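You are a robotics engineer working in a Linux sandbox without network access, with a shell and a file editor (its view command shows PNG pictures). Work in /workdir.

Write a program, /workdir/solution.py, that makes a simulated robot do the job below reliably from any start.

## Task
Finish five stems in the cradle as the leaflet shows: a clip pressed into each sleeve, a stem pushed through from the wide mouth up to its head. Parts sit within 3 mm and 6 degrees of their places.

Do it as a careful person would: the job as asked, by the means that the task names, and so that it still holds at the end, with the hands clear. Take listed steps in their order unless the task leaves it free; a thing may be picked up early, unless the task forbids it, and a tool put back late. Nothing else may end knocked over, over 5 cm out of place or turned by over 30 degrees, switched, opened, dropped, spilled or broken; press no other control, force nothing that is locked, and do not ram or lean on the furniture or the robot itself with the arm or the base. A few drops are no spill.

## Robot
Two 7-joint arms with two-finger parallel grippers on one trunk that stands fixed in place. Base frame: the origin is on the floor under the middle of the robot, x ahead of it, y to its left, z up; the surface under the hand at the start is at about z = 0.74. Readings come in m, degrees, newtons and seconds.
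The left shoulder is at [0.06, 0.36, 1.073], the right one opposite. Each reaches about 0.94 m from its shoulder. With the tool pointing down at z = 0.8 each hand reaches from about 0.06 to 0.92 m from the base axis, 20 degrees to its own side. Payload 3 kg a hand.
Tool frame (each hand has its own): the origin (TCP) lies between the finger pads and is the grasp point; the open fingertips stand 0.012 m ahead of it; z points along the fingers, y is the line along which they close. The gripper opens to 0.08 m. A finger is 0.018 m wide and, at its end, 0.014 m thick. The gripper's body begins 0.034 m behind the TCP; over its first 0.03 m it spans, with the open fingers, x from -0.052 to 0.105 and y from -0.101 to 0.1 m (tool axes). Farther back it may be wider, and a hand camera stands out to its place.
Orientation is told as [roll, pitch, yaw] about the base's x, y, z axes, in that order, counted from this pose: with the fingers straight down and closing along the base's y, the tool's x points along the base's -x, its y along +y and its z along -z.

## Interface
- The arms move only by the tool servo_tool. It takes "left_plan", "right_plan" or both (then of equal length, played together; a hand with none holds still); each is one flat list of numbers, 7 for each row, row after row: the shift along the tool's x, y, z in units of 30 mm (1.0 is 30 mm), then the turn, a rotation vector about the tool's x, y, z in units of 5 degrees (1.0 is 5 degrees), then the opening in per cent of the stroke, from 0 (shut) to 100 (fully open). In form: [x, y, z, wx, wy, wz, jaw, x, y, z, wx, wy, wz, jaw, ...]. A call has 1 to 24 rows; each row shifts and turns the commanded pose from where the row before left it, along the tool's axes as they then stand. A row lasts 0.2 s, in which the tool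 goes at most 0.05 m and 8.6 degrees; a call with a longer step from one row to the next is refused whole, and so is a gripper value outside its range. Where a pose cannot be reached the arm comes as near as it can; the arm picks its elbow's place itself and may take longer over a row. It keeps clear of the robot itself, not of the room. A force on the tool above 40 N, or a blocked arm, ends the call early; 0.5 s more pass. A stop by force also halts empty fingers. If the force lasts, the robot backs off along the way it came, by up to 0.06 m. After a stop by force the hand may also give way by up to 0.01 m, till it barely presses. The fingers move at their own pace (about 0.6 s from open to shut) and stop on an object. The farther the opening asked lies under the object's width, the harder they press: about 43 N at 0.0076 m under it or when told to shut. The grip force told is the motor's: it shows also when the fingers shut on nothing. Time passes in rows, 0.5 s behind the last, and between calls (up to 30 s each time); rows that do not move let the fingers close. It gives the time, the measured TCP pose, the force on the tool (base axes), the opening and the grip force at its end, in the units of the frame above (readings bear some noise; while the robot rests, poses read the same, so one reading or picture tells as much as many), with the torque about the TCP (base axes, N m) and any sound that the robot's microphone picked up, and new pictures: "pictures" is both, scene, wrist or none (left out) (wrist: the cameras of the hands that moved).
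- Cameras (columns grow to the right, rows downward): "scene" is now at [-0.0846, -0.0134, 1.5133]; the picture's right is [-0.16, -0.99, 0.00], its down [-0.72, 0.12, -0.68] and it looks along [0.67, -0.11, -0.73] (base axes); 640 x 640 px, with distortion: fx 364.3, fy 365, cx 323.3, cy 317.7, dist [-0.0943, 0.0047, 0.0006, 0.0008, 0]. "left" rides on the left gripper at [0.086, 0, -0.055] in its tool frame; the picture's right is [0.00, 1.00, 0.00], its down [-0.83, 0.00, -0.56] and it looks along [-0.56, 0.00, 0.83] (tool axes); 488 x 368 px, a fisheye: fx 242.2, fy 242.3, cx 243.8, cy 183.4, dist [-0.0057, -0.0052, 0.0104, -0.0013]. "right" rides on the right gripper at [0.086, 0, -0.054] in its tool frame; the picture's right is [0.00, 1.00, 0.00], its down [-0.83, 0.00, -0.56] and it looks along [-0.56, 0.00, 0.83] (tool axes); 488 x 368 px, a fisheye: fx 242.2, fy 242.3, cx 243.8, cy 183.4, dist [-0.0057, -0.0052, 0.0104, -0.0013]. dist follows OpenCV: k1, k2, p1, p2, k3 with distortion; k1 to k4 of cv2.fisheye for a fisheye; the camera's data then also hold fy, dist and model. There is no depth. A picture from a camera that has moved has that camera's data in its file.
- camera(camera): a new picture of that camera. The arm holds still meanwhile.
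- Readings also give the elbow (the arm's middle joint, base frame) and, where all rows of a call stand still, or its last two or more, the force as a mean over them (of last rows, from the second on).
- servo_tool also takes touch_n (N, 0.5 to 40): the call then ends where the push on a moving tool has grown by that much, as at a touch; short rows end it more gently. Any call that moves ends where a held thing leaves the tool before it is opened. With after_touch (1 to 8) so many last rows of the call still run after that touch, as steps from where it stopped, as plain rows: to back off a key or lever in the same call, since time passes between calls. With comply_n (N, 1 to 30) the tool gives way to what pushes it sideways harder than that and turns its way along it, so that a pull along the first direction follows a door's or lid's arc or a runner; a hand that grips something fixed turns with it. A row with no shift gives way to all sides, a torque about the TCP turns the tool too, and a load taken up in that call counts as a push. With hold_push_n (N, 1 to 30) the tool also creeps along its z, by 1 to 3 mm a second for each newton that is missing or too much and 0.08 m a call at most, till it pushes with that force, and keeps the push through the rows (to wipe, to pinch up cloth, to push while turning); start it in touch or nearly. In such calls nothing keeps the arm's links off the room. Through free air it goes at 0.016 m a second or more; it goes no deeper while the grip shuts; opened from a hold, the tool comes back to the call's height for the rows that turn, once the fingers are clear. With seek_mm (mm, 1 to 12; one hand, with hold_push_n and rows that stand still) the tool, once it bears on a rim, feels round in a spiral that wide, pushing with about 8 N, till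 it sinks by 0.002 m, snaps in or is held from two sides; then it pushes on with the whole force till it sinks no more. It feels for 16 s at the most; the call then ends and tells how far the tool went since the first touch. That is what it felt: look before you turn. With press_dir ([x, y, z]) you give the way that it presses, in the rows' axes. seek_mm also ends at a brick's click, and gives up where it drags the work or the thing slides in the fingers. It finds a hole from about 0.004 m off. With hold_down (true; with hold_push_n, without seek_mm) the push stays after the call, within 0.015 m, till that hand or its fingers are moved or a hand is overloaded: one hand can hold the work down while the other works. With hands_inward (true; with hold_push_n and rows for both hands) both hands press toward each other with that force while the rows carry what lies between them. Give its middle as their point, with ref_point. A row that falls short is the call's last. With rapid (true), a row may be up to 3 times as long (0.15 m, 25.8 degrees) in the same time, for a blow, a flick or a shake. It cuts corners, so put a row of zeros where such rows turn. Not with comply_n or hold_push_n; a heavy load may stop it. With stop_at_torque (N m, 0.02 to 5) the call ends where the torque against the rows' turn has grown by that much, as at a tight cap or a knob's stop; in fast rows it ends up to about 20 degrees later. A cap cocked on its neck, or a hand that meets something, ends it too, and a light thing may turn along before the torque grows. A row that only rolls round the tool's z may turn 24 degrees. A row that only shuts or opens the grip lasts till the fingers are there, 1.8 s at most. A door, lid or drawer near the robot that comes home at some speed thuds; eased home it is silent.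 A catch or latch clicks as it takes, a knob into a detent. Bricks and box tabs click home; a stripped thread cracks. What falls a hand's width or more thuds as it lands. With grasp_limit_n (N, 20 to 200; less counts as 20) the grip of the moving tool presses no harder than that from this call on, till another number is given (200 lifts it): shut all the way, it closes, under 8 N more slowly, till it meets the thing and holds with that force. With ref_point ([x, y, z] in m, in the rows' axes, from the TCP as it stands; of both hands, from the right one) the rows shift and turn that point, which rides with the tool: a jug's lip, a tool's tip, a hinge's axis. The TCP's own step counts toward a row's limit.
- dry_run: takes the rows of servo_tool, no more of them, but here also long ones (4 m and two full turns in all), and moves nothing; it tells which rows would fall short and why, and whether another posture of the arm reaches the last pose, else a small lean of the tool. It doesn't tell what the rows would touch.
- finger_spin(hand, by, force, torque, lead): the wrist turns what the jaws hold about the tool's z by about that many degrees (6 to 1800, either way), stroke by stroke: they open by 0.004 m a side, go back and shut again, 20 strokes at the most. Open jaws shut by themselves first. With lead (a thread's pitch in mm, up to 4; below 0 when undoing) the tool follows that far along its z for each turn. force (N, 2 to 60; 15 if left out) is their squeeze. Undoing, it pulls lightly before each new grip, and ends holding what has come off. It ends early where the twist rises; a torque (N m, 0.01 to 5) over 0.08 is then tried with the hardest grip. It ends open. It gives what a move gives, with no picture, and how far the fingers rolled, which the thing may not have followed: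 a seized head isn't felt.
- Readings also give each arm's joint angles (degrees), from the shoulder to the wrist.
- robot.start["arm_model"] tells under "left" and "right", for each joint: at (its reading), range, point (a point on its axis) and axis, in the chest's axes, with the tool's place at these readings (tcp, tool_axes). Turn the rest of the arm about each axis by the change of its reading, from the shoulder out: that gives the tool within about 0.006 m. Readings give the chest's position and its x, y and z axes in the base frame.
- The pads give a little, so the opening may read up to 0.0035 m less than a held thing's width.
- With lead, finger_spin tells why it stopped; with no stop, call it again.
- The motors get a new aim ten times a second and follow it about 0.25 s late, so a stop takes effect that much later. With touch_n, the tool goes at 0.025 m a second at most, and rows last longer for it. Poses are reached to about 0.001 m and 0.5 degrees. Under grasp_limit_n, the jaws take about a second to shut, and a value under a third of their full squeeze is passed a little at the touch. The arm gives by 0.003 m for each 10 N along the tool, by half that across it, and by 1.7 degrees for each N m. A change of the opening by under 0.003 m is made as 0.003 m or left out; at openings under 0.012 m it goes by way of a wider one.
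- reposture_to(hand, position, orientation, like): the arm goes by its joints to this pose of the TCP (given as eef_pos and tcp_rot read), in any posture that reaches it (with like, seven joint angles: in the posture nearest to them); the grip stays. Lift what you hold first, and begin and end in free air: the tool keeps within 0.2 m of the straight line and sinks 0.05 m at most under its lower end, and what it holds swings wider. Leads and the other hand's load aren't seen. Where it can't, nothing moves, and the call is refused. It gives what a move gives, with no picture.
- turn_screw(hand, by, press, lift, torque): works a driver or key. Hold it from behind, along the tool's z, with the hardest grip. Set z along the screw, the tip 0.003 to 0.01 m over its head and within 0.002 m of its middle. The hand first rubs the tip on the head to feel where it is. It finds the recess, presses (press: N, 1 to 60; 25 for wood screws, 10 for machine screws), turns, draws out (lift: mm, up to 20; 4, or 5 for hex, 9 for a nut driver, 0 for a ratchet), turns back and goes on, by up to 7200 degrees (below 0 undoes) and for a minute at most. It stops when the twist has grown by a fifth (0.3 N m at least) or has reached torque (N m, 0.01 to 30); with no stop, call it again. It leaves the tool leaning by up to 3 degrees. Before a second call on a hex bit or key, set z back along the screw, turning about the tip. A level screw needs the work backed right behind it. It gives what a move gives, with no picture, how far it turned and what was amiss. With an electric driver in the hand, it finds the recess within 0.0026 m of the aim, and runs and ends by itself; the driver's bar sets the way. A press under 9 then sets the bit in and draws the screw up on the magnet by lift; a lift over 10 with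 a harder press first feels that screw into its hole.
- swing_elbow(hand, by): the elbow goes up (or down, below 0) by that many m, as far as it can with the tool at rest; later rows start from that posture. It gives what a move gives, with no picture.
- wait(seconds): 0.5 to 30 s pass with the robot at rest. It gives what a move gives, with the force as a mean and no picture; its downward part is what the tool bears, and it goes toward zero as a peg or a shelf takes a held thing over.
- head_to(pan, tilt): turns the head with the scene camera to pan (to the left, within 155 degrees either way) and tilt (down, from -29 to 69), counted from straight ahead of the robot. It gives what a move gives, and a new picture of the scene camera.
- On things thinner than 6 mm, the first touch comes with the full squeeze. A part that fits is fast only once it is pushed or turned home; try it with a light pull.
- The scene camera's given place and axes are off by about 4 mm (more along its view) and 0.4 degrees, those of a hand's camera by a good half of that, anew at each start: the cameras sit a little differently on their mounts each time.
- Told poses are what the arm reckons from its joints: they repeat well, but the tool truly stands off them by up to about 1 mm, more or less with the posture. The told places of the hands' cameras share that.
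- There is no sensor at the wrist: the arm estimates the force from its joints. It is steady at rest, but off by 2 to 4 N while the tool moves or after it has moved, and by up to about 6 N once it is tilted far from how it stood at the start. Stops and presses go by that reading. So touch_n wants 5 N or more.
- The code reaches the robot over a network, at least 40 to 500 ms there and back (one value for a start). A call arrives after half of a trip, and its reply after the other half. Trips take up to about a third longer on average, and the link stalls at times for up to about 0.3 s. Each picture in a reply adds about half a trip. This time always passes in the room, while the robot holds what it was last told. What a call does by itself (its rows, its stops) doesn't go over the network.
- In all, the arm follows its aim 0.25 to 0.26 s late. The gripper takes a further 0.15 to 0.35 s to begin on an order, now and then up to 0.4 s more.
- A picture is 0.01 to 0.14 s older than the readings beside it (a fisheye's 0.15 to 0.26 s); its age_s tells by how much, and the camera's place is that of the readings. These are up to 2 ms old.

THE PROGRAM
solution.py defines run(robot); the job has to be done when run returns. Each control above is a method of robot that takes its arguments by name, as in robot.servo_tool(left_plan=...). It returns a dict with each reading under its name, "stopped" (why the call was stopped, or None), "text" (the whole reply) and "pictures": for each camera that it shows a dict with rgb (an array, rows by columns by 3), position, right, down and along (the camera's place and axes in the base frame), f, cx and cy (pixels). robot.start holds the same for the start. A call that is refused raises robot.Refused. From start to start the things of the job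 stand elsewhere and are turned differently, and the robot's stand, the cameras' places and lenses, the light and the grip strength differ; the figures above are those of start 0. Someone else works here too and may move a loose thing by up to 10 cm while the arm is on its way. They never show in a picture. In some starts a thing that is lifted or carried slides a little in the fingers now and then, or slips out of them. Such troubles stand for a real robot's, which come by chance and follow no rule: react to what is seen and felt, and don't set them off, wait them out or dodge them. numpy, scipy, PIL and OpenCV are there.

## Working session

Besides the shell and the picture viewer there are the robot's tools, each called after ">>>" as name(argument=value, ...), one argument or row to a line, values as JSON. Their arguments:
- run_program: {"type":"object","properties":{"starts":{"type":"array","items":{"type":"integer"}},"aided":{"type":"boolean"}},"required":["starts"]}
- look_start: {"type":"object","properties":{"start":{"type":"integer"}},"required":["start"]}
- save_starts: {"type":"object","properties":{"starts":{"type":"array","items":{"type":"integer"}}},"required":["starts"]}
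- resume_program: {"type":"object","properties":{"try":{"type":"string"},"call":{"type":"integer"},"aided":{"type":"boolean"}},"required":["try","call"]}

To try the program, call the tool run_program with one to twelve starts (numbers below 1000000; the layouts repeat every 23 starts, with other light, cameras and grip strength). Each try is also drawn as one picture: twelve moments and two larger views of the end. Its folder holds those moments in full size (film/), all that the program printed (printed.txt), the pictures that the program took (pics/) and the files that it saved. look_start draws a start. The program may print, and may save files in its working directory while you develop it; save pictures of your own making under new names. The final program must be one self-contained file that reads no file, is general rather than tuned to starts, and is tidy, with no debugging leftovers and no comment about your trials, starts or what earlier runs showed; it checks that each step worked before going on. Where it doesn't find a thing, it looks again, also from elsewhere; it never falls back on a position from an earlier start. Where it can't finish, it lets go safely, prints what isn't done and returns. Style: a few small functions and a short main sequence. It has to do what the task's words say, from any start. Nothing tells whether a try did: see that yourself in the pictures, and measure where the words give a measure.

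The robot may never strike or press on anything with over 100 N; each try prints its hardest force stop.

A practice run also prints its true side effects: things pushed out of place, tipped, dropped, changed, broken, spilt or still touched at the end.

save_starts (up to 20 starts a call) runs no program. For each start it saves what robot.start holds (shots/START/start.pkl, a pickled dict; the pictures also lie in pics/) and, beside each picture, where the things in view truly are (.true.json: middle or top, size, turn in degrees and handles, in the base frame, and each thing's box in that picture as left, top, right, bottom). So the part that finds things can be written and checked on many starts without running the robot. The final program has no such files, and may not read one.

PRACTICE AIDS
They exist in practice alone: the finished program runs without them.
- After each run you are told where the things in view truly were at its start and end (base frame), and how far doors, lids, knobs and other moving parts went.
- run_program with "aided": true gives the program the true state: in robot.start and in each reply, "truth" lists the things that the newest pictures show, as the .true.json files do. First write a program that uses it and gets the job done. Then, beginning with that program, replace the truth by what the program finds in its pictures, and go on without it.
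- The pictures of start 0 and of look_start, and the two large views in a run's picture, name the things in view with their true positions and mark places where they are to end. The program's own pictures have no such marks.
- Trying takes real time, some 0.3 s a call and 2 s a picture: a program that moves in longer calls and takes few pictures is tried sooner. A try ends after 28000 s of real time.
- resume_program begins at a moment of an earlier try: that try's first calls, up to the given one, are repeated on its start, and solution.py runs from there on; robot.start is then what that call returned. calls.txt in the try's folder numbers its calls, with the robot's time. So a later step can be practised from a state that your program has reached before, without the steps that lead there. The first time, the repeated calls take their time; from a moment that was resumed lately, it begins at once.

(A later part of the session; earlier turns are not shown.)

```bash
cd /workdir && wc -l src/*.py && cat src/a_geometry.py src/b_vision.py
```

```text
   84 src/a_geometry.py
  134 src/b_vision.py
  127 src/base.py
  127 src/base_old.py
  199 src/c_find.py
   97 src/d_arms.py
   65 src/e_plan.py
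   45 src/survey_exp.py
  878 total
import itertools
from dataclasses import dataclass, replace
from functools import lru_cache

import cv2
import numpy as np
from scipy.ndimage import maximum_filter, minimum_filter
from scipy.spatial.transform import Rotation

UP = np.array([0.0, 0.0, 1.0])
FINGERS_DOWN = np.diag([-1.0, 1.0, -1.0])
TABLE = 740.0


# ---------------------------------------------------------------- geometry

def turn(axes, angles):
    return Rotation.from_euler(axes, angles, degrees=True).as_matrix()


def attitude(angles):
    """Tool axes for (yaw, lean, roll). A positive lean raises the camera's side of the hand."""
    return turn('ZXY', np.asarray(angles, float)[..., [0, 2, 1]]) @ FINGERS_DOWN


def wrap(angle):
    return (angle + 180) % 360 - 180


def bearing(vector):
    return np.degrees(np.arctan2(vector[..., 1], vector[..., 0]))


def heading(yaw):
    return np.array([np.cos(np.radians(yaw)), np.sin(np.radians(yaw)), 0.0])


def apart(a, b):
    """The distance between places as seen from above."""
    return np.linalg.norm(np.subtract(a, b)[..., :2], axis=-1)


def grid(*ranges):
    """Every combination of the values, one in each row."""
    return np.array(list(itertools.product(*ranges)), float)


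def rod(start, end, radius):
    """The corners of a cylinder along x."""
    ring = [heading(a)[:2] * radius for a in range(0, 360, 20)]
    return np.array([[x, y, z] for x in (start, end) for y, z in ring])


@dataclass(eq=False)
class Thing:
    """A part or fixture: where its origin is, and where its x axis points."""
    kind: str
    p: np.ndarray
    yaw: float
    score: float = 0.0

    def at(self, points):
        return self.p + np.asarray(points, float) @ turn('z', self.yaw).T

    def local(self, points):
        return (points - self.p) @ turn('z', self.yaw)


# ---------------------------------------------------------------- the parts and the cradle

SHAPES = {
    'sleeve': [rod(-34, -8, 8), rod(-8, 34, 7.4), grid((-5.5, 9.5), (-5.5, 5.5), (0, 8.5))]
              + [grid((x - 0.9, x + 0.9), (-11.5, 11.5), (-1.5, 0.5)) for x in (-8.4, 10.6, 15.2)],
    'clip': [grid((-5.8, 5.8), (-3.8, 3.8), (-2.5, 2.5))],
    'clip on its side': [grid((-5.8, 5.8), (-2.5, 2.5), (-3.8, 3.8))],
    'clip on end': [grid((-3.8, 3.8), (-2.5, 2.5), (-5.8, 5.8))],
    'stem': [grid((0, 15), (-5.75, 5.75), (-4, 4)), rod(15, 26, 4), rod(26, 203, 3.25)],
    'shaft': [rod(-60, 60, 3.25)],
    'bar': [grid((-90, 90), (-18, 18), (0, 4)), grid((-90, 90), (-5, 5), (0, 12))],
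}
STRIP = (38.0, 112.5)
CRADLE_BLOCKS = [((-116, 116), (-41, 149), 8), ((-113, 113), (-38, 38), 30), ((-113, 113), (112.5, 132), 27),
                 ((-107, 107), (-33, -22), 38), ((-107, 107), (22, 33), 38)]
MAP_X, MAP_Y = np.arange(400, 1060), np.arange(-660, 700)


# ---------------------------------------------------------------- pictures

PAD_BIAS = np.array([3.05, -0.03, -2.01])


def finger_solids(gap):
    """Pads and links of both fingers, in the tool's axes."""
    sections = [(12, 0, 14), (-6, 0, 15), (-20, 12, 28), (-34, 12, 28)]
    rings = [grid((-9, 9), (gap / 2 + inner, gap / 2 + outer), [z]) for z, inner, outer in sections]
    return [np.vstack(pair) * [1, side, 1] for pair in zip(rings, rings[1:]) for side in (1, -1)]


def sample(image, pixels):
    flat = np.asarray(pixels, np.float32).reshape(-1, pixels.shape[-2], 2)
    values = cv2.remap(image, flat, None, cv2.INTER_LINEAR, borderMode=cv2.BORDER_REPLICATE)
    return values.reshape(pixels.shape[:-1] + image.shape[2:])


def blur(image, sigma):
    return cv2.GaussianBlur(image, (0, 0), sigma)


def camera_pose(picture):
    return np.array(picture['position']) * 1000, np.array([picture[key] for key in ('right', 'down', 'along')])


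class View:
    """A hand camera's picture, with the pose of the hand that took it."""

    def __init__(self, picture, hand):
        given_place, self.axes = camera_pose(picture)
        self.tool_axes, self.gap = self.axes.T @ hand.camera_axes, hand.gap
        self.tcp = given_place - self.tool_axes @ hand.camera_place
        self.place = given_place + self.tool_axes @ hand.camera_offset
        self.focal = np.array([picture['f'], picture['fy']])
        self.centre = np.array([picture['cx'], picture['cy']])
        self.lens = np.r_[picture['dist'][::-1], 1.0]
        self.colour = np.log(blur(picture['rgb'].astype(np.float32), 0.5) + 10)
        self.light = self.colour.max(axis=2)
        self.warmth = self.colour[..., 0] - self.colour[..., 2]
        self.unblack = self.light + 0.6 * np.abs(self.warmth - 0.1)
        self.free = self.free_of_hand()

    def project(self, points):
        d = (points - self.place) @ self.axes.T
        radius = np.hypot(d[..., 0], d[..., 1]) + 1e-9
        angle = np.arctan2(radius, d[..., 2])
        scale = angle * np.polyval(self.lens, angle ** 2) / radius
        return d[..., :2] * scale[..., None] * self.focal + self.centre

    def from_tool(self, points):
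        return self.tcp + points @ self.tool_axes.T

    def free_of_hand(self):
        mask = np.zeros(self.light.shape, np.uint8)
        cv2.circle(mask, self.centre.astype(int).tolist(), int(self.focal[0]), 1, -1)
        mask[[0, -1]] = 0
        body = [grid((-21, 21), (y, y + 20), (-34, -60)) for y in range(-100, 100, 20)]
        for solid in finger_solids(self.gap) + body:
            hull = cv2.convexHull(self.project(self.from_tool(solid)).round().astype(np.int32))
            cv2.fillConvexPoly(mask, hull, 0)
        return cv2.erode(mask, np.ones((3, 3)))

    def shows(self, points):
        return sample(self.free, self.project(points)) > 0

    def outline(self, solids, spacing):
        """Visible points on the outline of convex solids, and the outward normals in the picture."""
        pixels = [self.project(solid).astype(np.float32) for solid in solids]
        hulls = [cv2.convexHull(corners, returnPoints=False).ravel() for corners in pixels]
        points, normals = [], []
        for solid, corners, hull in zip(solids, pixels, hulls):
            for a, b in zip(hull, np.roll(hull, -1)):
                count = max(round(np.linalg.norm(solid[b] - solid[a]) / spacing), 1)
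                along = corners[b] - corners[a]
                if np.linalg.norm(along) > 0.8:
                    points += list(solid[a] + np.outer((np.arange(count) + 0.5) / count, solid[b] - solid[a]))
                    normals += [np.array([along[1], -along[0]]) / np.linalg.norm(along)] * count
        points, normals = np.array(points), np.array(normals)
        beside = self.project(points) + normals
        keep = self.shows(points)
        for corners, hull in zip(pixels, hulls):
            keep &= [cv2.pointPolygonTest(corners[hull], pixel, False) < 0 for pixel in beside.tolist()]
        return points[keep], normals[keep]

    def align(self, image, points, normals, motions, reach):
        """How far along each motion the edges fit the image's outward rises best, and how well."""
        if len(points) < 6:
            return np.zeros(len(motions)), 0.0
        motions = np.array([np.broadcast_to(motion, points.shape) for motion in motions])
        per_pixel = 1 / np.linalg.norm(self.project(points + motions) - self.project(points), axis=2).mean(axis=1)
        counts = np.ceil(np.divide(reach, 1.5 * per_pixel))
        stages = [(grid(*[np.arange(-n, n + 1) for n in counts]) * 1.5, 1.2, 1.8)]
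        stages += [(grid(*[range(-2, 3) if n else [0] for n in counts]) * step, 0.6, 1.1) for step in (0.6, 0.25, 0.1)]
        best = np.zeros(len(motions))
        for steps, sigma, width in stages:
            trials, smooth = best + steps * per_pixel, blur(image, sigma)
            pixels = self.project(points + np.tensordot(trials, motions, 1))
            rise = sample(smooth, pixels + normals * width) - sample(smooth, pixels - normals * width)
            scores = np.tanh(rise / 0.6).mean(axis=1)
            best = trials[scores.argmax()]
        return best, scores.max()

    def slide(self, image, thing, points, normals, reach):
        """The thing, shifted and turned on its level to where its edges fit best."""
        motions = [heading(thing.yaw), heading(thing.yaw + 90), np.cross(UP, points - thing.p) * np.pi / 180]
        (x, y, spin), score = self.align(image, points, normals, motions, reach)
        return replace(thing, p=thing.at([x, y, 0]), yaw=wrap(thing.yaw + spin), score=score)

    def fit(self, thing, reach, image=None):
        """Fits the outline of a thing that is lower in the image than its ground: by default, blacker."""
        solids = [thing.at(solid) for solid in SHAPES[thing.kind]]
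        return self.slide(self.unblack if image is None else image, thing, *self.outline(solids, 1.0), reach)


def camera_offset(view):
    """How far the camera sits from its given place, from the edges of the open pads."""
    points, outward = [], []
    for side in (1, -1):
        edges = [((8, 8.1, -5), (7.9, 8.1, 9.9), (0, 1, 0)), ((-8, 6.9, -5), (8, 6.7, -5), (0, 1, 0)),
                 ((-8, 1, -5), (-8, 6.9, -5), (0, 0, -1)), ((7.9, 2, 9.9), (7.9, 8.1, 9.9), (0, 0, 1))]
        for start, end, away in edges:
            line = (np.linspace(start, end, 16)[2:-2] + [0, view.gap / 2, 0]) * [1, side, 1]
            pixels = view.project(view.from_tool(line))
            normal = np.gradient(pixels, axis=0)[:, ::-1] * [1, -1]
            beyond = view.project(view.from_tool(line + np.multiply(away, [1, side, 1]) * 0.1)) - pixels
            normal *= np.sign((normal * beyond).sum(axis=1, keepdims=True))
            points.append(line + PAD_BIAS)
            outward.append(normal / np.linalg.norm(normal, axis=1, keepdims=True))
    shift, score = view.align(view.light, view.from_tool(np.vstack(points)), np.vstack(outward),
                              view.tool_axes.T, [7, 6, 7])
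    return -shift, score
```

```bash
cd /workdir && cat src/c_find.py
```

```text
# ---------------------------------------------------------------- finding things

def level(xs, ys, z):
    return np.stack(np.broadcast_arrays(xs[:, None], ys[None, :], z), axis=-1).astype(float)


def from_above(view, image, places):
    """The image's values at these places, and which of them the camera sees steeply enough."""
    pixels = view.project(places)
    steep = apart(places, view.place) < 1.3 * (view.place[2] - places[..., 2])
    return sample(image, pixels), (sample(view.free, pixels) > 0) & steep


def around(view, z):
    return level(*[np.arange(middle - 240, middle + 240, 2.0) for middle in view.place[:2]], z)


def shifted(image, by):
    return cv2.warpAffine(image, np.float32([[1, 0, -by[1]], [0, 1, -by[0]]]), image.shape[::-1],
                          borderMode=cv2.BORDER_REPLICATE)


def peaks(strength, valid, spacing, least):
    found = np.argwhere((strength == maximum_filter(strength, spacing)) & (strength > least) & valid)
    return sorted(map(tuple, found), key=lambda cell: -strength[cell])


def dark_lines(image, length, flank, step):
    """For each cell: how much darker than both its flanks a line through it is, and its direction."""
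    yaws, answers = np.arange(0, 180, step), []
    for yaw in yaws:
        kernel = np.zeros((length + 1, length + 1), np.uint8)
        ends = [(8 * length * (1 + side * heading(yaw)[1::-1])).astype(int).tolist() for side in (1, -1)]
        cv2.line(kernel, *ends, 255, 1, cv2.LINE_AA, 4)
        line = cv2.filter2D(image, -1, kernel / kernel.sum())
        answers.append(np.minimum(*[shifted(line, heading(yaw + side) * flank) for side in (90, -90)]) - line)
    return np.max(answers, axis=0), yaws[np.argmax(answers, axis=0)]


def dark_spots(image, radius):
    """For each cell: how much darker it is than most of a ring round it."""
    ring = np.sort([shifted(image, heading(yaw) * radius) for yaw in np.arange(0, 360, 22.5)], axis=0)
    return ring[2] - image


def share_of_views(views, warmth):
    """The cells of the table's map that most views show to be cooler in colour than this."""
    cool, seen = 0, 0
    for view in views:
        image, valid = from_above(view, view.warmth, level(MAP_X, MAP_Y, TABLE + 4))
        cool, seen = cool + (valid & (image < warmth)), seen + valid
    return cv2.morphologyEx(np.uint8(cool > 0.4 * seen), cv2.MORPH_CLOSE, np.ones((7, 7)))


def spot_cradle(views):
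    """The cradle's rough place, from the broad blue strip between its seats and its rest bar."""
    blue = cv2.morphologyEx(share_of_views(views, -0.2), cv2.MORPH_OPEN, np.ones((25, 25)))
    for contour in cv2.findContours(blue, cv2.RETR_EXTERNAL, cv2.CHAIN_APPROX_NONE)[0]:
        (column, row), sides, angle = cv2.minAreaRect(contour)
        if 200 < max(sides) < 260 and 48 < min(sides) < 120:
            strip = Thing('cradle', np.array([MAP_X[0] + row, MAP_Y[0] + column, TABLE]), (45 - angle) % 90 - 45)
            return replace(strip, p=strip.at([0, -np.mean(STRIP), 0]))
    return None


def fit_cradle(view, cradle):
    """Fits the edges of the blue strip; the camera has to be above the strip."""
    for reach in ([10, 12, 3], [2, 2, 1]):
        strip = cradle.at(grid((-116, 116), STRIP, [8]))
        cradle = view.slide(view.warmth, cradle, *view.outline([strip], 3.0), reach)
    return cradle


def fit_stem(view, stem, reach):
    """Fits a stem's outline; the head's edges are taken closer together, so that they count."""
    head, neck, shaft = [stem.at(solid) for solid in SHAPES['stem']]
    points, normals = view.outline([head, neck, shaft], 0.7)
    keep = (stem.local(points)[:, 0] < 27) | (np.arange(len(points)) % 6 == 0)
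    return view.slide(-view.colour[..., 1], stem, points[keep], normals[keep], reach)


def find_stems(view):
    """The stems that lie on the table or on their rest; a stem's origin is the back of its head."""
    places = around(view, TABLE + 15)
    dim, valid = from_above(view, blur(-view.colour[..., 1], 1.0), places)
    yellow = np.abs(from_above(view, blur(view.warmth, 1.0), places)[0] - 0.42) < 0.28
    strength, yaws = dark_lines(np.where(valid, dim, np.median(dim)), 70, 4, 2.5)
    stems = []
    for cell in peaks(strength, valid & yellow, 9, 0.35):
        if not any(covers(stem, places[cell]) for stem in stems):
            line = view.fit(Thing('shaft', places[cell], yaws[cell]), [0, 3, 3], -view.colour[..., 1])
            ways = [Thing('stem', line.at([-105 * side, 0, 0]), line.yaw + 90 - 90 * side) for side in (1, -1)]
            stem = fit_stem(view, max((fit_stem(view, way, [70, 0, 0]) for way in ways), key=score_of), [3, 2, 1])
            if stem.score > 0.52 and view.shows(stem.at(grid((-5, 20, 60), [0], [0]))).all():
                stems.append(stem)
    return stems


def find_bar(view):
    """The white bar that may lie among the parts."""
    places = around(view, TABLE + 4)
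    image, valid = from_above(view, view.warmth, places)
    strength, yaws = dark_lines(blur(image, 3.0), 80, 13, 6)
    bars = [view.fit(Thing('bar', places[cell] * [1, 1, 0] + TABLE * UP, yaws[cell]), [14, 6, 4], view.warmth)
            for cell in peaks(strength, valid & (np.abs(image - 0.1) < 0.3), 31, 0.25)]
    return [bar for bar in bars if bar.score > 0.3 and view.shows(bar.at(grid((-80, 80), [0], [0]))).all()]


def covers(part, p):
    corners = np.vstack(SHAPES[part.kind])[:, :2]
    return ((corners.min(axis=0) - 5 < part.local(p)[:2]) & (part.local(p)[:2] < corners.max(axis=0) + 5)).all()


def score_of(thing):
    return thing.score


def cell_of(points):
    return (np.clip(points[..., 0] - MAP_X[0] + 0.5, 0, len(MAP_X) - 1).astype(int),
            np.clip(points[..., 1] - MAP_Y[0] + 0.5, 0, len(MAP_Y) - 1).astype(int))


def paint(heights, corners):
    """Raises a height map to the top of a convex solid."""
    hull = cv2.convexHull(np.int32(cell_of(corners)[::-1]).T.copy())
    mask = cv2.fillConvexPoly(np.zeros(heights.shape, np.uint8), hull, 1)
    heights[mask > 0] = np.maximum(heights[mask > 0], corners[:, 2].max())


class Bench:
    """What is known of the table: the cradle, the leaflet behind it and the loose things."""

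    def __init__(self, cradle, views):
        self.cradle, self.things, self.seated = cradle, [], []
        self.fixed = np.full((len(MAP_X), len(MAP_Y)), TABLE, np.float32)
        for xs, ys, top in CRADLE_BLOCKS:
            paint(self.fixed, cradle.at(grid(xs, ys, [top])))
        self.in_the_way = maximum_filter(np.where(self.fixed > TABLE + 8, self.fixed + 10, 0), 3)
        pale = share_of_views(views, 0.36) * (maximum_filter(self.fixed, 15) == TABLE)
        pale[MAP_X < cradle.p[0] + 90] = 0
        behind = np.maximum.accumulate(cv2.morphologyEx(pale, cv2.MORPH_OPEN, np.ones((31, 61))), axis=0)
        behind[MAP_X > cradle.p[0] + 200] = 1
        self.leaflet = np.float32(TABLE + 1.75 * np.cumsum(maximum_filter(behind, (9, 21)), axis=0))

    def floor(self, points):
        return self.fixed[cell_of(points)]

    def open_to(self, view, points):
        """Which points are on the table, and not hidden by the cradle or what is seated in it."""
        rays = [points + (view.place - points) * rise / (view.place[2] - points[..., 2:]) for rise in (0, 10, 20, 30)]
        x, y = np.moveaxis(self.cradle.local(points)[..., :2], -1, 0)
        return (np.all([self.in_the_way[cell_of(ray)] < ray[..., 2] for ray in rays], axis=0)
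                & (self.leaflet[cell_of(points)] == TABLE) & (x > -247) & (y > -420) & (y < 480))

    def resting(self, view, kind, p, yaw):
        """The part that is seen in the direction of p, lying on the table or on the cradle's plate."""
        z = min(self.floor(p), TABLE + 8) - SHAPES[kind][0][:, 2].min()
        return Thing(kind, view.place + (p - view.place) * (view.place[2] - z) / (view.place[2] - p[2]), yaw)

    def dark_parts(self, view):
        """The sleeves and clips that a picture from above shows."""
        places = around(view, TABLE + 5)
        image, valid = from_above(view, blur(view.unblack, 1.0), places)
        tint = 1.5 * np.maximum(np.abs(from_above(view, blur(view.warmth, 1.0), places)[0] - 0.1) - 0.2, 0)
        valid = minimum_filter(valid, 5) & self.open_to(view, places)
        found = []
        strength, yaws = dark_lines(blur(image, 1.5), 30, 9, 10)
        for cell in peaks(strength - tint, valid, 15, 0.7):
            rough = view.fit(self.resting(view, 'sleeve', places[cell], yaws[cell]), [14, 5, 10])
            sleeve = max((view.fit(replace(rough, yaw=rough.yaw + flip), [3, 2, 4]) for flip in (0, 180)), key=score_of)
            if sleeve.score > 0.45 and not any(covers(other, sleeve.p) for other in found):
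                found.append(sleeve)
        strength = dark_spots(blur(image, 0.7), 5.5) - tint
        for cell in peaks(strength, valid, 7, 0.55):
            clip = replace(self.resting(view, 'clip', places[cell], 0), score=strength[cell] / 2.5)
            if not any(covers(other, clip.p) for other in found):
                found.append(clip)
        return found

    def loose(self, kind):
        return [thing for thing in self.things if thing.kind.startswith(kind)]

    def note(self, sightings):
        """Each sighting takes the place of what was thought to lie there."""
        for new in sorted(sightings, key=score_of):
            middle = new.at(np.vstack(SHAPES[new.kind]).mean(axis=0))
            self.things = [old for old in self.things if old.kind[:4] != new.kind[:4] or not covers(old, middle)] + [new]
        self.things = [thing for thing in self.things if thing.kind != 'clip'
                       or not any(covers(sleeve, thing.p) for sleeve in self.loose('sleeve'))]

    def heights(self, without=None):
        """The height of everything that a hand could run into."""
        heights = np.maximum(self.fixed, self.leaflet)
        for thing in self.things + self.seated:
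            for solid in SHAPES[thing.kind] * (thing is not without):
                paint(heights, thing.at(solid))
        return heights
```

```bash
cd /workdir && cat src/d_arms.py src/e_plan.py src/survey_exp.py; cat t7.py; cat tv.py; cat dev.py
```

```text
# ---------------------------------------------------------------- the arms

@lru_cache
def hand_points(opening):
    """Points on the underside of the hand, and in the space that its fingers close through."""
    half = opening / 2
    fingers = [grid((-8.7, 0, 8.7), np.linspace(-half - outer, half + outer, 25), [z])
               for z, outer in ((12, 14), (4, 14), (-6, 15), (-13, 22), (-20, 28))]
    body = grid((-21, 0, 21), np.linspace(-100, 100, 29), [-33])
    rest = [grid((-52, -36), (-16, 0, 16), (-39, -77)), grid((74, 90, 107), (-20, -7, 7, 20), (-46, -79)),
            grid((-32, 32), np.linspace(-100, 100, 15), [-70]), grid((-50, 50), (-30, 0, 30), (-105, -200))]
    return np.vstack(fingers + [body] + rest)


class Hand:
    """One arm. Rows are relative, so the commanded pose (aim, angles) is kept here."""

    def __init__(self, robot, name):
        self.robot, self.name = robot, name
        self.side = 1 if name == 'left' else -1
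        self.shoulder = 1000 * np.add(robot.start['chest position'], robot.start['arm_model'][name]['point'][0])
        self.read(robot.start)
        self.sync()
        self.jaw = self.gap
        place, axes = camera_pose(robot.start['pictures'][name])
        self.camera_place, self.camera_axes = self.axes.T @ (place - self.p), axes @ self.axes
        self.camera_offset = np.zeros(3)

    def read(self, reply):
        self.p = np.array(reply[self.name + '_eef_pos']) * 1000
        self.axes = turn('xyz', reply[self.name + '_tcp_rot']) @ FINGERS_DOWN
        self.gap = reply[self.name + '_finger_gap'] * 1000
        self.twist = reply[self.name + '_joint angles'][6]
        self.text = reply['text']

    def measured_angles(self):
        yaw, roll, lean = Rotation.from_matrix(self.axes @ FINGERS_DOWN).as_euler('ZXY', degrees=True)
        rough = bearing(self.p - self.shoulder) + self.side * self.twist
        return np.array([rough + wrap(yaw - rough), lean, roll])

    def sync(self):
        self.aim, self.angles = self.p, self.measured_angles()

    def reach(self, p, angles):
        """Whether the arm is long enough and its wrist turns far enough; and the yaw as the wrist counts it."""
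        along = attitude(angles)[..., 2]
        to_wrist = p - 207 * along - self.shoulder
        span = np.hypot((to_wrist * along).sum(axis=-1), np.linalg.norm(np.cross(to_wrist, along), axis=-1) - 88)
        twist = wrap(self.side * (bearing(to_wrist) - np.asarray(angles)[..., 0]) - 45) + 45
        return (span > 330) & (span < 711) & (np.abs(twist - 45) < 140), bearing(to_wrist) - self.side * twist

    def rows(self, way, step, swing):
        """Servo rows through a list of (place, angles), from the commanded pose on."""
        rows, p, angles = [], self.aim, self.angles
        for goal, goal_angles in way:
            count = int(np.ceil(max(np.linalg.norm(goal - p) / step, np.linalg.norm(goal_angles - angles) / swing, 1)))
            for next_p, next_angles in zip(np.linspace(p, goal, count + 1)[1:], np.linspace(angles, goal_angles, count + 1)[1:]):
                axes = attitude(angles)
                spin = Rotation.from_matrix(axes.T @ attitude(next_angles)).as_rotvec(degrees=True)
                rows.append(np.r_[axes.T @ (next_p - p) / 30, spin / 5, np.clip(self.jaw / 0.8, 0, 100)])
                p, angles = next_p, next_angles
        return rows

    def follow(self, way, jaw=None, step=45, swing=8, rest=0, **options):
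        """Moves through the poses; False if the move was stopped."""
        self.jaw = self.jaw if jaw is None else jaw
        rows = self.rows(way + way[-1:] * rest, step, swing)
        for first in range(0, len(rows), 24):
            reply = self.robot.servo_tool(**{self.name + '_plan': np.ravel(rows[first:first + 24]).tolist()}, **options)
            self.read(reply)
            if reply['stopped'] or 'out of reach' in self.text:
                self.sync()
                return False
        self.aim, self.angles = way[-1]
        return True

    def go(self, p, angles=None, **options):
        return self.follow([(p, self.angles if angles is None else angles)], **options)

    def rise(self, by, **options):
        return self.go(self.aim + by * UP, **options)

    def grip(self, jaw, **options):
        return self.go(self.aim, jaw=jaw, **options)

    def settle(self, p, angles, within):
        """Corrects the aim till the hand is measured to stand over p."""
        self.go(self.aim + p - self.p, angles, rest=1)
        for _ in range(7):
            if apart(p, self.p) < within:
                break
            self.go(self.aim + 0.6 * (p - self.p), rest=1)

    def look(self):
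        return View(self.robot.camera(camera=self.name)['pictures'][self.name], self)


# ---------------------------------------------------------------- planning grasps

@dataclass(eq=False)
class Grasp:
    """A hand's pose in a part's own frame. A square grasp holds the part by its ends."""
    tcp: np.ndarray
    angles: np.ndarray
    opening: float
    square: bool
    cost: float

    def on(self, part):
        return part.at(self.tcp), self.angles + [part.yaw, 0, 0]


def grasp_at(middle, depth, yaw, lean, opening, square, cost):
    """The grasp whose pads reach down to `middle` and lie `depth` deep on the part."""
    angles = np.array([yaw, lean, 0.0])
    corner = np.array([-8.7 * np.sign(lean), 0, 12])
    bias = np.sign(lean) * min(0.67 * depth / np.tan(np.radians(2 * abs(lean) + 1e-6)), 2 + depth / 2.2)
    return Grasp(middle + bias * heading(yaw) - attitude(angles) @ corner, angles, opening, square, cost)


def sleeve_grasps():
    leans = {25: 0, 35: 0.2, 15: 0.6, 0: 1.5, 45: 1, -15: 2}
    ends = [grasp_at(-3 * UP, 11, yaw, lean, 80, True, cost) for yaw in (90, -90) for lean, cost in leans.items()]
    return ends + [grasp_at([x, 0, -4.5], 7, yaw, lean, 28, False, cost + 2)
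                   for yaw in (0, 180) for x in (-21, 26) for lean, cost in leans.items()]


def clip_grasps(kind):
    """Besides the square grasps: askew ones, and ones in which a closing finger sweeps the clip along."""
    length, _, height = 2 * SHAPES[kind][0].max(axis=0)
    grasps = []
    for yaw, lean, aside, sweep in grid(range(-180, 180, 15), (0, 15, 25, 35, 45, -15), (0, -1, 1), (0, -16, 16, -28, 28)):
        if aside and lean:
            continue
        square = abs(yaw) == 90 and not sweep
        cost = 1.5 * (not square) + abs((yaw + 45) % 90 - 45) / 20 + abs(sweep) / 8 + abs(aside) / 2 + abs(lean - 20) / 40
        middle = 6 * aside * heading(yaw) + sweep * heading(yaw + 90) + (0.6 - height / 2) * UP
        grasps.append(grasp_at(middle, height - 0.6, yaw, lean, length + (7 if square else 11) + 2 * abs(sweep), square, cost))
    return grasps


GRASPS = {kind: clip_grasps(kind) if 'clip' in kind else sleeve_grasps() for kind in SHAPES if kind[:4] in ('clip', 'slee')}


class Room:
    """The free space above the table."""

    def __init__(self, heights):
        self.maps = [maximum_filter(heights, 2 * margin + 1) for margin in (2, 4, 7, 12)]

    def leeway(self, points):
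        """How many of the four ever wider margins round the points are free."""
        cells = cell_of(points)
        return sum((heights[cells] < points[:, 2]).all() for heights in self.maps)

    def rate(self, hand, p, angles, opening):
        """The leeway of the hand in this pose; 0 if the pose is blocked or out of reach."""
        if not hand.reach(p, angles)[0]:
            return 0
        return self.leeway(p + hand_points(opening) @ attitude(angles).T)
import pickle
CAM=np.array([86,0,-54.5])
PTS=np.array([[107,20,-48],[107,-20,-48],[107,0,-79],[21,100,-34],[21,-100,-34],[-21,100,-34],[-21,-100,-34],[9,55,12],[9,-55,12],[-9,55,12],[-9,-55,12],[-52,0,-41]])
def wall(pts): return (pts[:,0]>900+(pts[:,2]-740)*0.55).any()
def travel(h,p,a):
    n=int(np.ceil(max(np.linalg.norm(p-h.aim)/38,np.linalg.norm(a-h.angles)/7.8,1))); way=[]
    for s in np.arange(n+1)/n:
        q=h.aim+(p-h.aim)*s; b=h.angles+(a-h.angles)*s; o=PTS@attitude(b).T
        q[2]=max(q[2],800-o[:,2].min()); inw=np.r_[(h.shoulder-q)[:2],0]; inw/=np.linalg.norm(inw)
        for _ in range(60):
            if h.reaches(q,b) and not wall(q+o): break
            q=q+4*inw
        way.append((q,b))
    return h.follow(way+[(p,a)],step=48,swing=8.4,rest=1)
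def view_pose(h,point,height):
    best=None
    for yaw in np.arange(-220,221,10.):
        for lean in (20,10,34):
            a=np.array([yaw,lean,0]); R=attitude(a); p=point+UP*height-R@CAM; pts=p+PTS@R.T
            if not h.reaches(p,a) or wall(pts) or pts[:,2].min()<785: continue
            c=abs(yaw-h.angles[0])+abs(lean-20)+0.3*abs(yaw+h.side*160)
            if best is None or c<best[0]: best=(c,p,a)
    return best
def run(robot):
    H={n:Hand(robot,n) for n in ('left','right')}; log=[]; things={}
    def shot(h,tag):
        v=h.look(); log.append(dict(tag=tag,hand=h.name,p=h.p,axes=h.axes,gap=h.gap,truth=h.truth,place=v.place))
        for t in h.truth:
            if t['name'] in('roller clip','bare sleeve'): things[tuple(t['centre'])]=t
    def visit(h,pt,height,tag):
        b=view_pose(h,np.array(pt,float),height)
        if b is None: print('no view',h.name,pt); return False
        if not travel(h,b[1],b[2]): print('stopped',h.name,pt,b[1:],h.text[-300:])
        shot(h,tag); return True
    done=set()
    for h,ys,xs in ((H['right'],(-250,-50),(660,840)),(H['left'],(350,150),(660,840))):
        other=H['left' if h.name=='right' else 'right']
        travel(other,np.array([550.,other.side*480,1000]),other.angles)
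        for x,y in ((xs[0],ys[0]),(xs[0],ys[1]),(xs[1],ys[1]),(xs[1],ys[0])): visit(h,[x,y,740],230,'survey')
        todo=[k for k in things if k not in done and (h.name=='left' or k[1]<0.02)]
        todo.sort(key=lambda k:-k[0])
        for k in todo:
            if things[k]['name']=='bare sleeve' and sum(things[d]['name']=='bare sleeve' for d in done)>=2: continue
            if visit(h,[k[0]*1000,k[1]*1000,740],142,things[k]['name']): done.add(k)
    pickle.dump(log,open('log.pkl','wb'))
from tv import *
exec(open('src/d_arms.py').read()+open('src/e_plan.py').read())
for s in range(23):
    st=pickle.load(open(f'shots/{s}/start.pkl','rb')); H=[Hand(types.SimpleNamespace(start=st),n) for n in('left','right')]
    B=Bench(Thing('cradle',np.array([770,-67+OFF[s],740.]),0),[mk(s,survey(s)[0])]); lf,bar=pickle.load(open(f'tmp/clutter{s}.pkl','rb')); B.leaflet=lf.astype(np.float32)
    T=things(s); P=lambda t:np.array(t['centre'])*1000
    fixed=[Thing(*b) for b in bar]+[Thing('stem',P(t)-101.5*heading(t['yaw']),t['yaw']) for t in T if t['name']=='bare stem']
    sl=[Thing('sleeve',P(t)*[1,1,0]+748*UP,t['yaw']) for t in T if t['name']=='bare sleeve']; cl=[Thing('clip',P(t)*[1,1,0]+(742.5 if P(t)[2]<748 else 750.5)*UP,t['yaw']) for t in T if t['name']=='roller clip']
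    seats=[Thing('sleeve',B.cradle.at([45*k-90,0,35]),90) for k in range(5)]
    txt=f'{s:2d}'
    for parts,others,seated in ((sl,sl+cl,[]),(cl,cl,seats)):
        B.things=fixed+others; B.seated=seated; txt+=' |'
        for p in parts:
            R=Room(B.heights(p)); best=None
            for g in GRASPS[p.kind]:
                for h in H:
                    r=R.rate(h,*g.on(p),g.opening)
                    if r and (best is None or g.cost-r<best[0]): best=(g.cost-r,r,g,h)
            if best is None: txt+=f' NONE{p.p[:2]}'
            elif best[2].square and best[1]>1: txt+=' ok'
            else: g=best[2]; txt+=f' [{p.p[0]:.0f},{p.p[1]-OFF[s]:.0f} m{best[1]} y{g.angles[0]:.0f} l{g.angles[1]:.0f} o{g.opening:.0f}]'
    print(txt)
    if s in (0,1,3,2):
        for k,seat in enumerate(seats):
            print('    seat',k,[(h.name[0],int(g.angles[0]),int(g.angles[1])) for h in H for g in GRASPS['sleeve'] if g.square and g.angles[1]>10 and h.reach(*g.on(seat))[0]]) if k>2 else 0
from dev import *
import time,types
exec(''.join(open(f).read() for f in ['src/a_geometry.py','src/b_vision.py']+(['src/c_find.py'] if os.path.exists('src/c_find.py') else [])))
np.set_printoptions(precision=1,suppress=True,linewidth=170)
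OFFS=pickle.load(open('tmp/offs.pkl','rb'))
_st={}
def fakehand(s,name,gap,off=None):
    if s not in _st: _st[s]=pickle.load(open(f'shots/{s}/start.pkl','rb'))
    st=_st[s]; p=np.array(st[name+'_eef_pos'])*1000; R=turn('xyz',st[name+'_tcp_rot'])@FINGERS_DOWN
    cp,ca=camera_pose(st['pictures'][name])
    return types.SimpleNamespace(camera_place=R.T@(cp-p),camera_axes=ca@R,gap=gap,camera_offset=OFFS[s,name] if off is None else off)
def mk(s,l,off=None): return View(l['pic'],fakehand(s,l['hand'],l['gap'],off))
def truth(l,name): return [Thing(name,np.array(t['centre'])*1000,t['yaw']) for t in l['truth'] if t['name']==name]
import pickle,glob,json,numpy as np,cv2,os
def rundir(s): return f'runs/018_start{s}' if s<12 else f'runs/019_start{s}'
def loadpic(f):
    c=json.load(open(f.replace('.png','.json'))); c['rgb']=cv2.imread(f)[...,::-1].copy(); return c
def survey(s):
    log=pickle.load(open(rundir(s)+'/log.pkl','rb'))
    fs=sorted(f for f in glob.glob(rundir(s)+'/pics/*.png') if not f.split('/')[-1].startswith('000'))
    for l,f in zip(log,fs): l['file']=f; l['pic']=loadpic(f)
    return log
def things(s):
    out={}
    for l in pickle.load(open(rundir(s)+'/log.pkl','rb')):
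        for t in l['truth']:
            if 'centre' in t and 'yaw' in t: out[(t['name'],)+tuple(np.round(t['centre'],2) if t['name']!='roller clip' else t['centre'])]=t
    return list(out.values())
OFF=[0,50,150,100,0,100,100,50,0,100,0,100,0,100,50,150,100,100,100,100,150,100,150]
```

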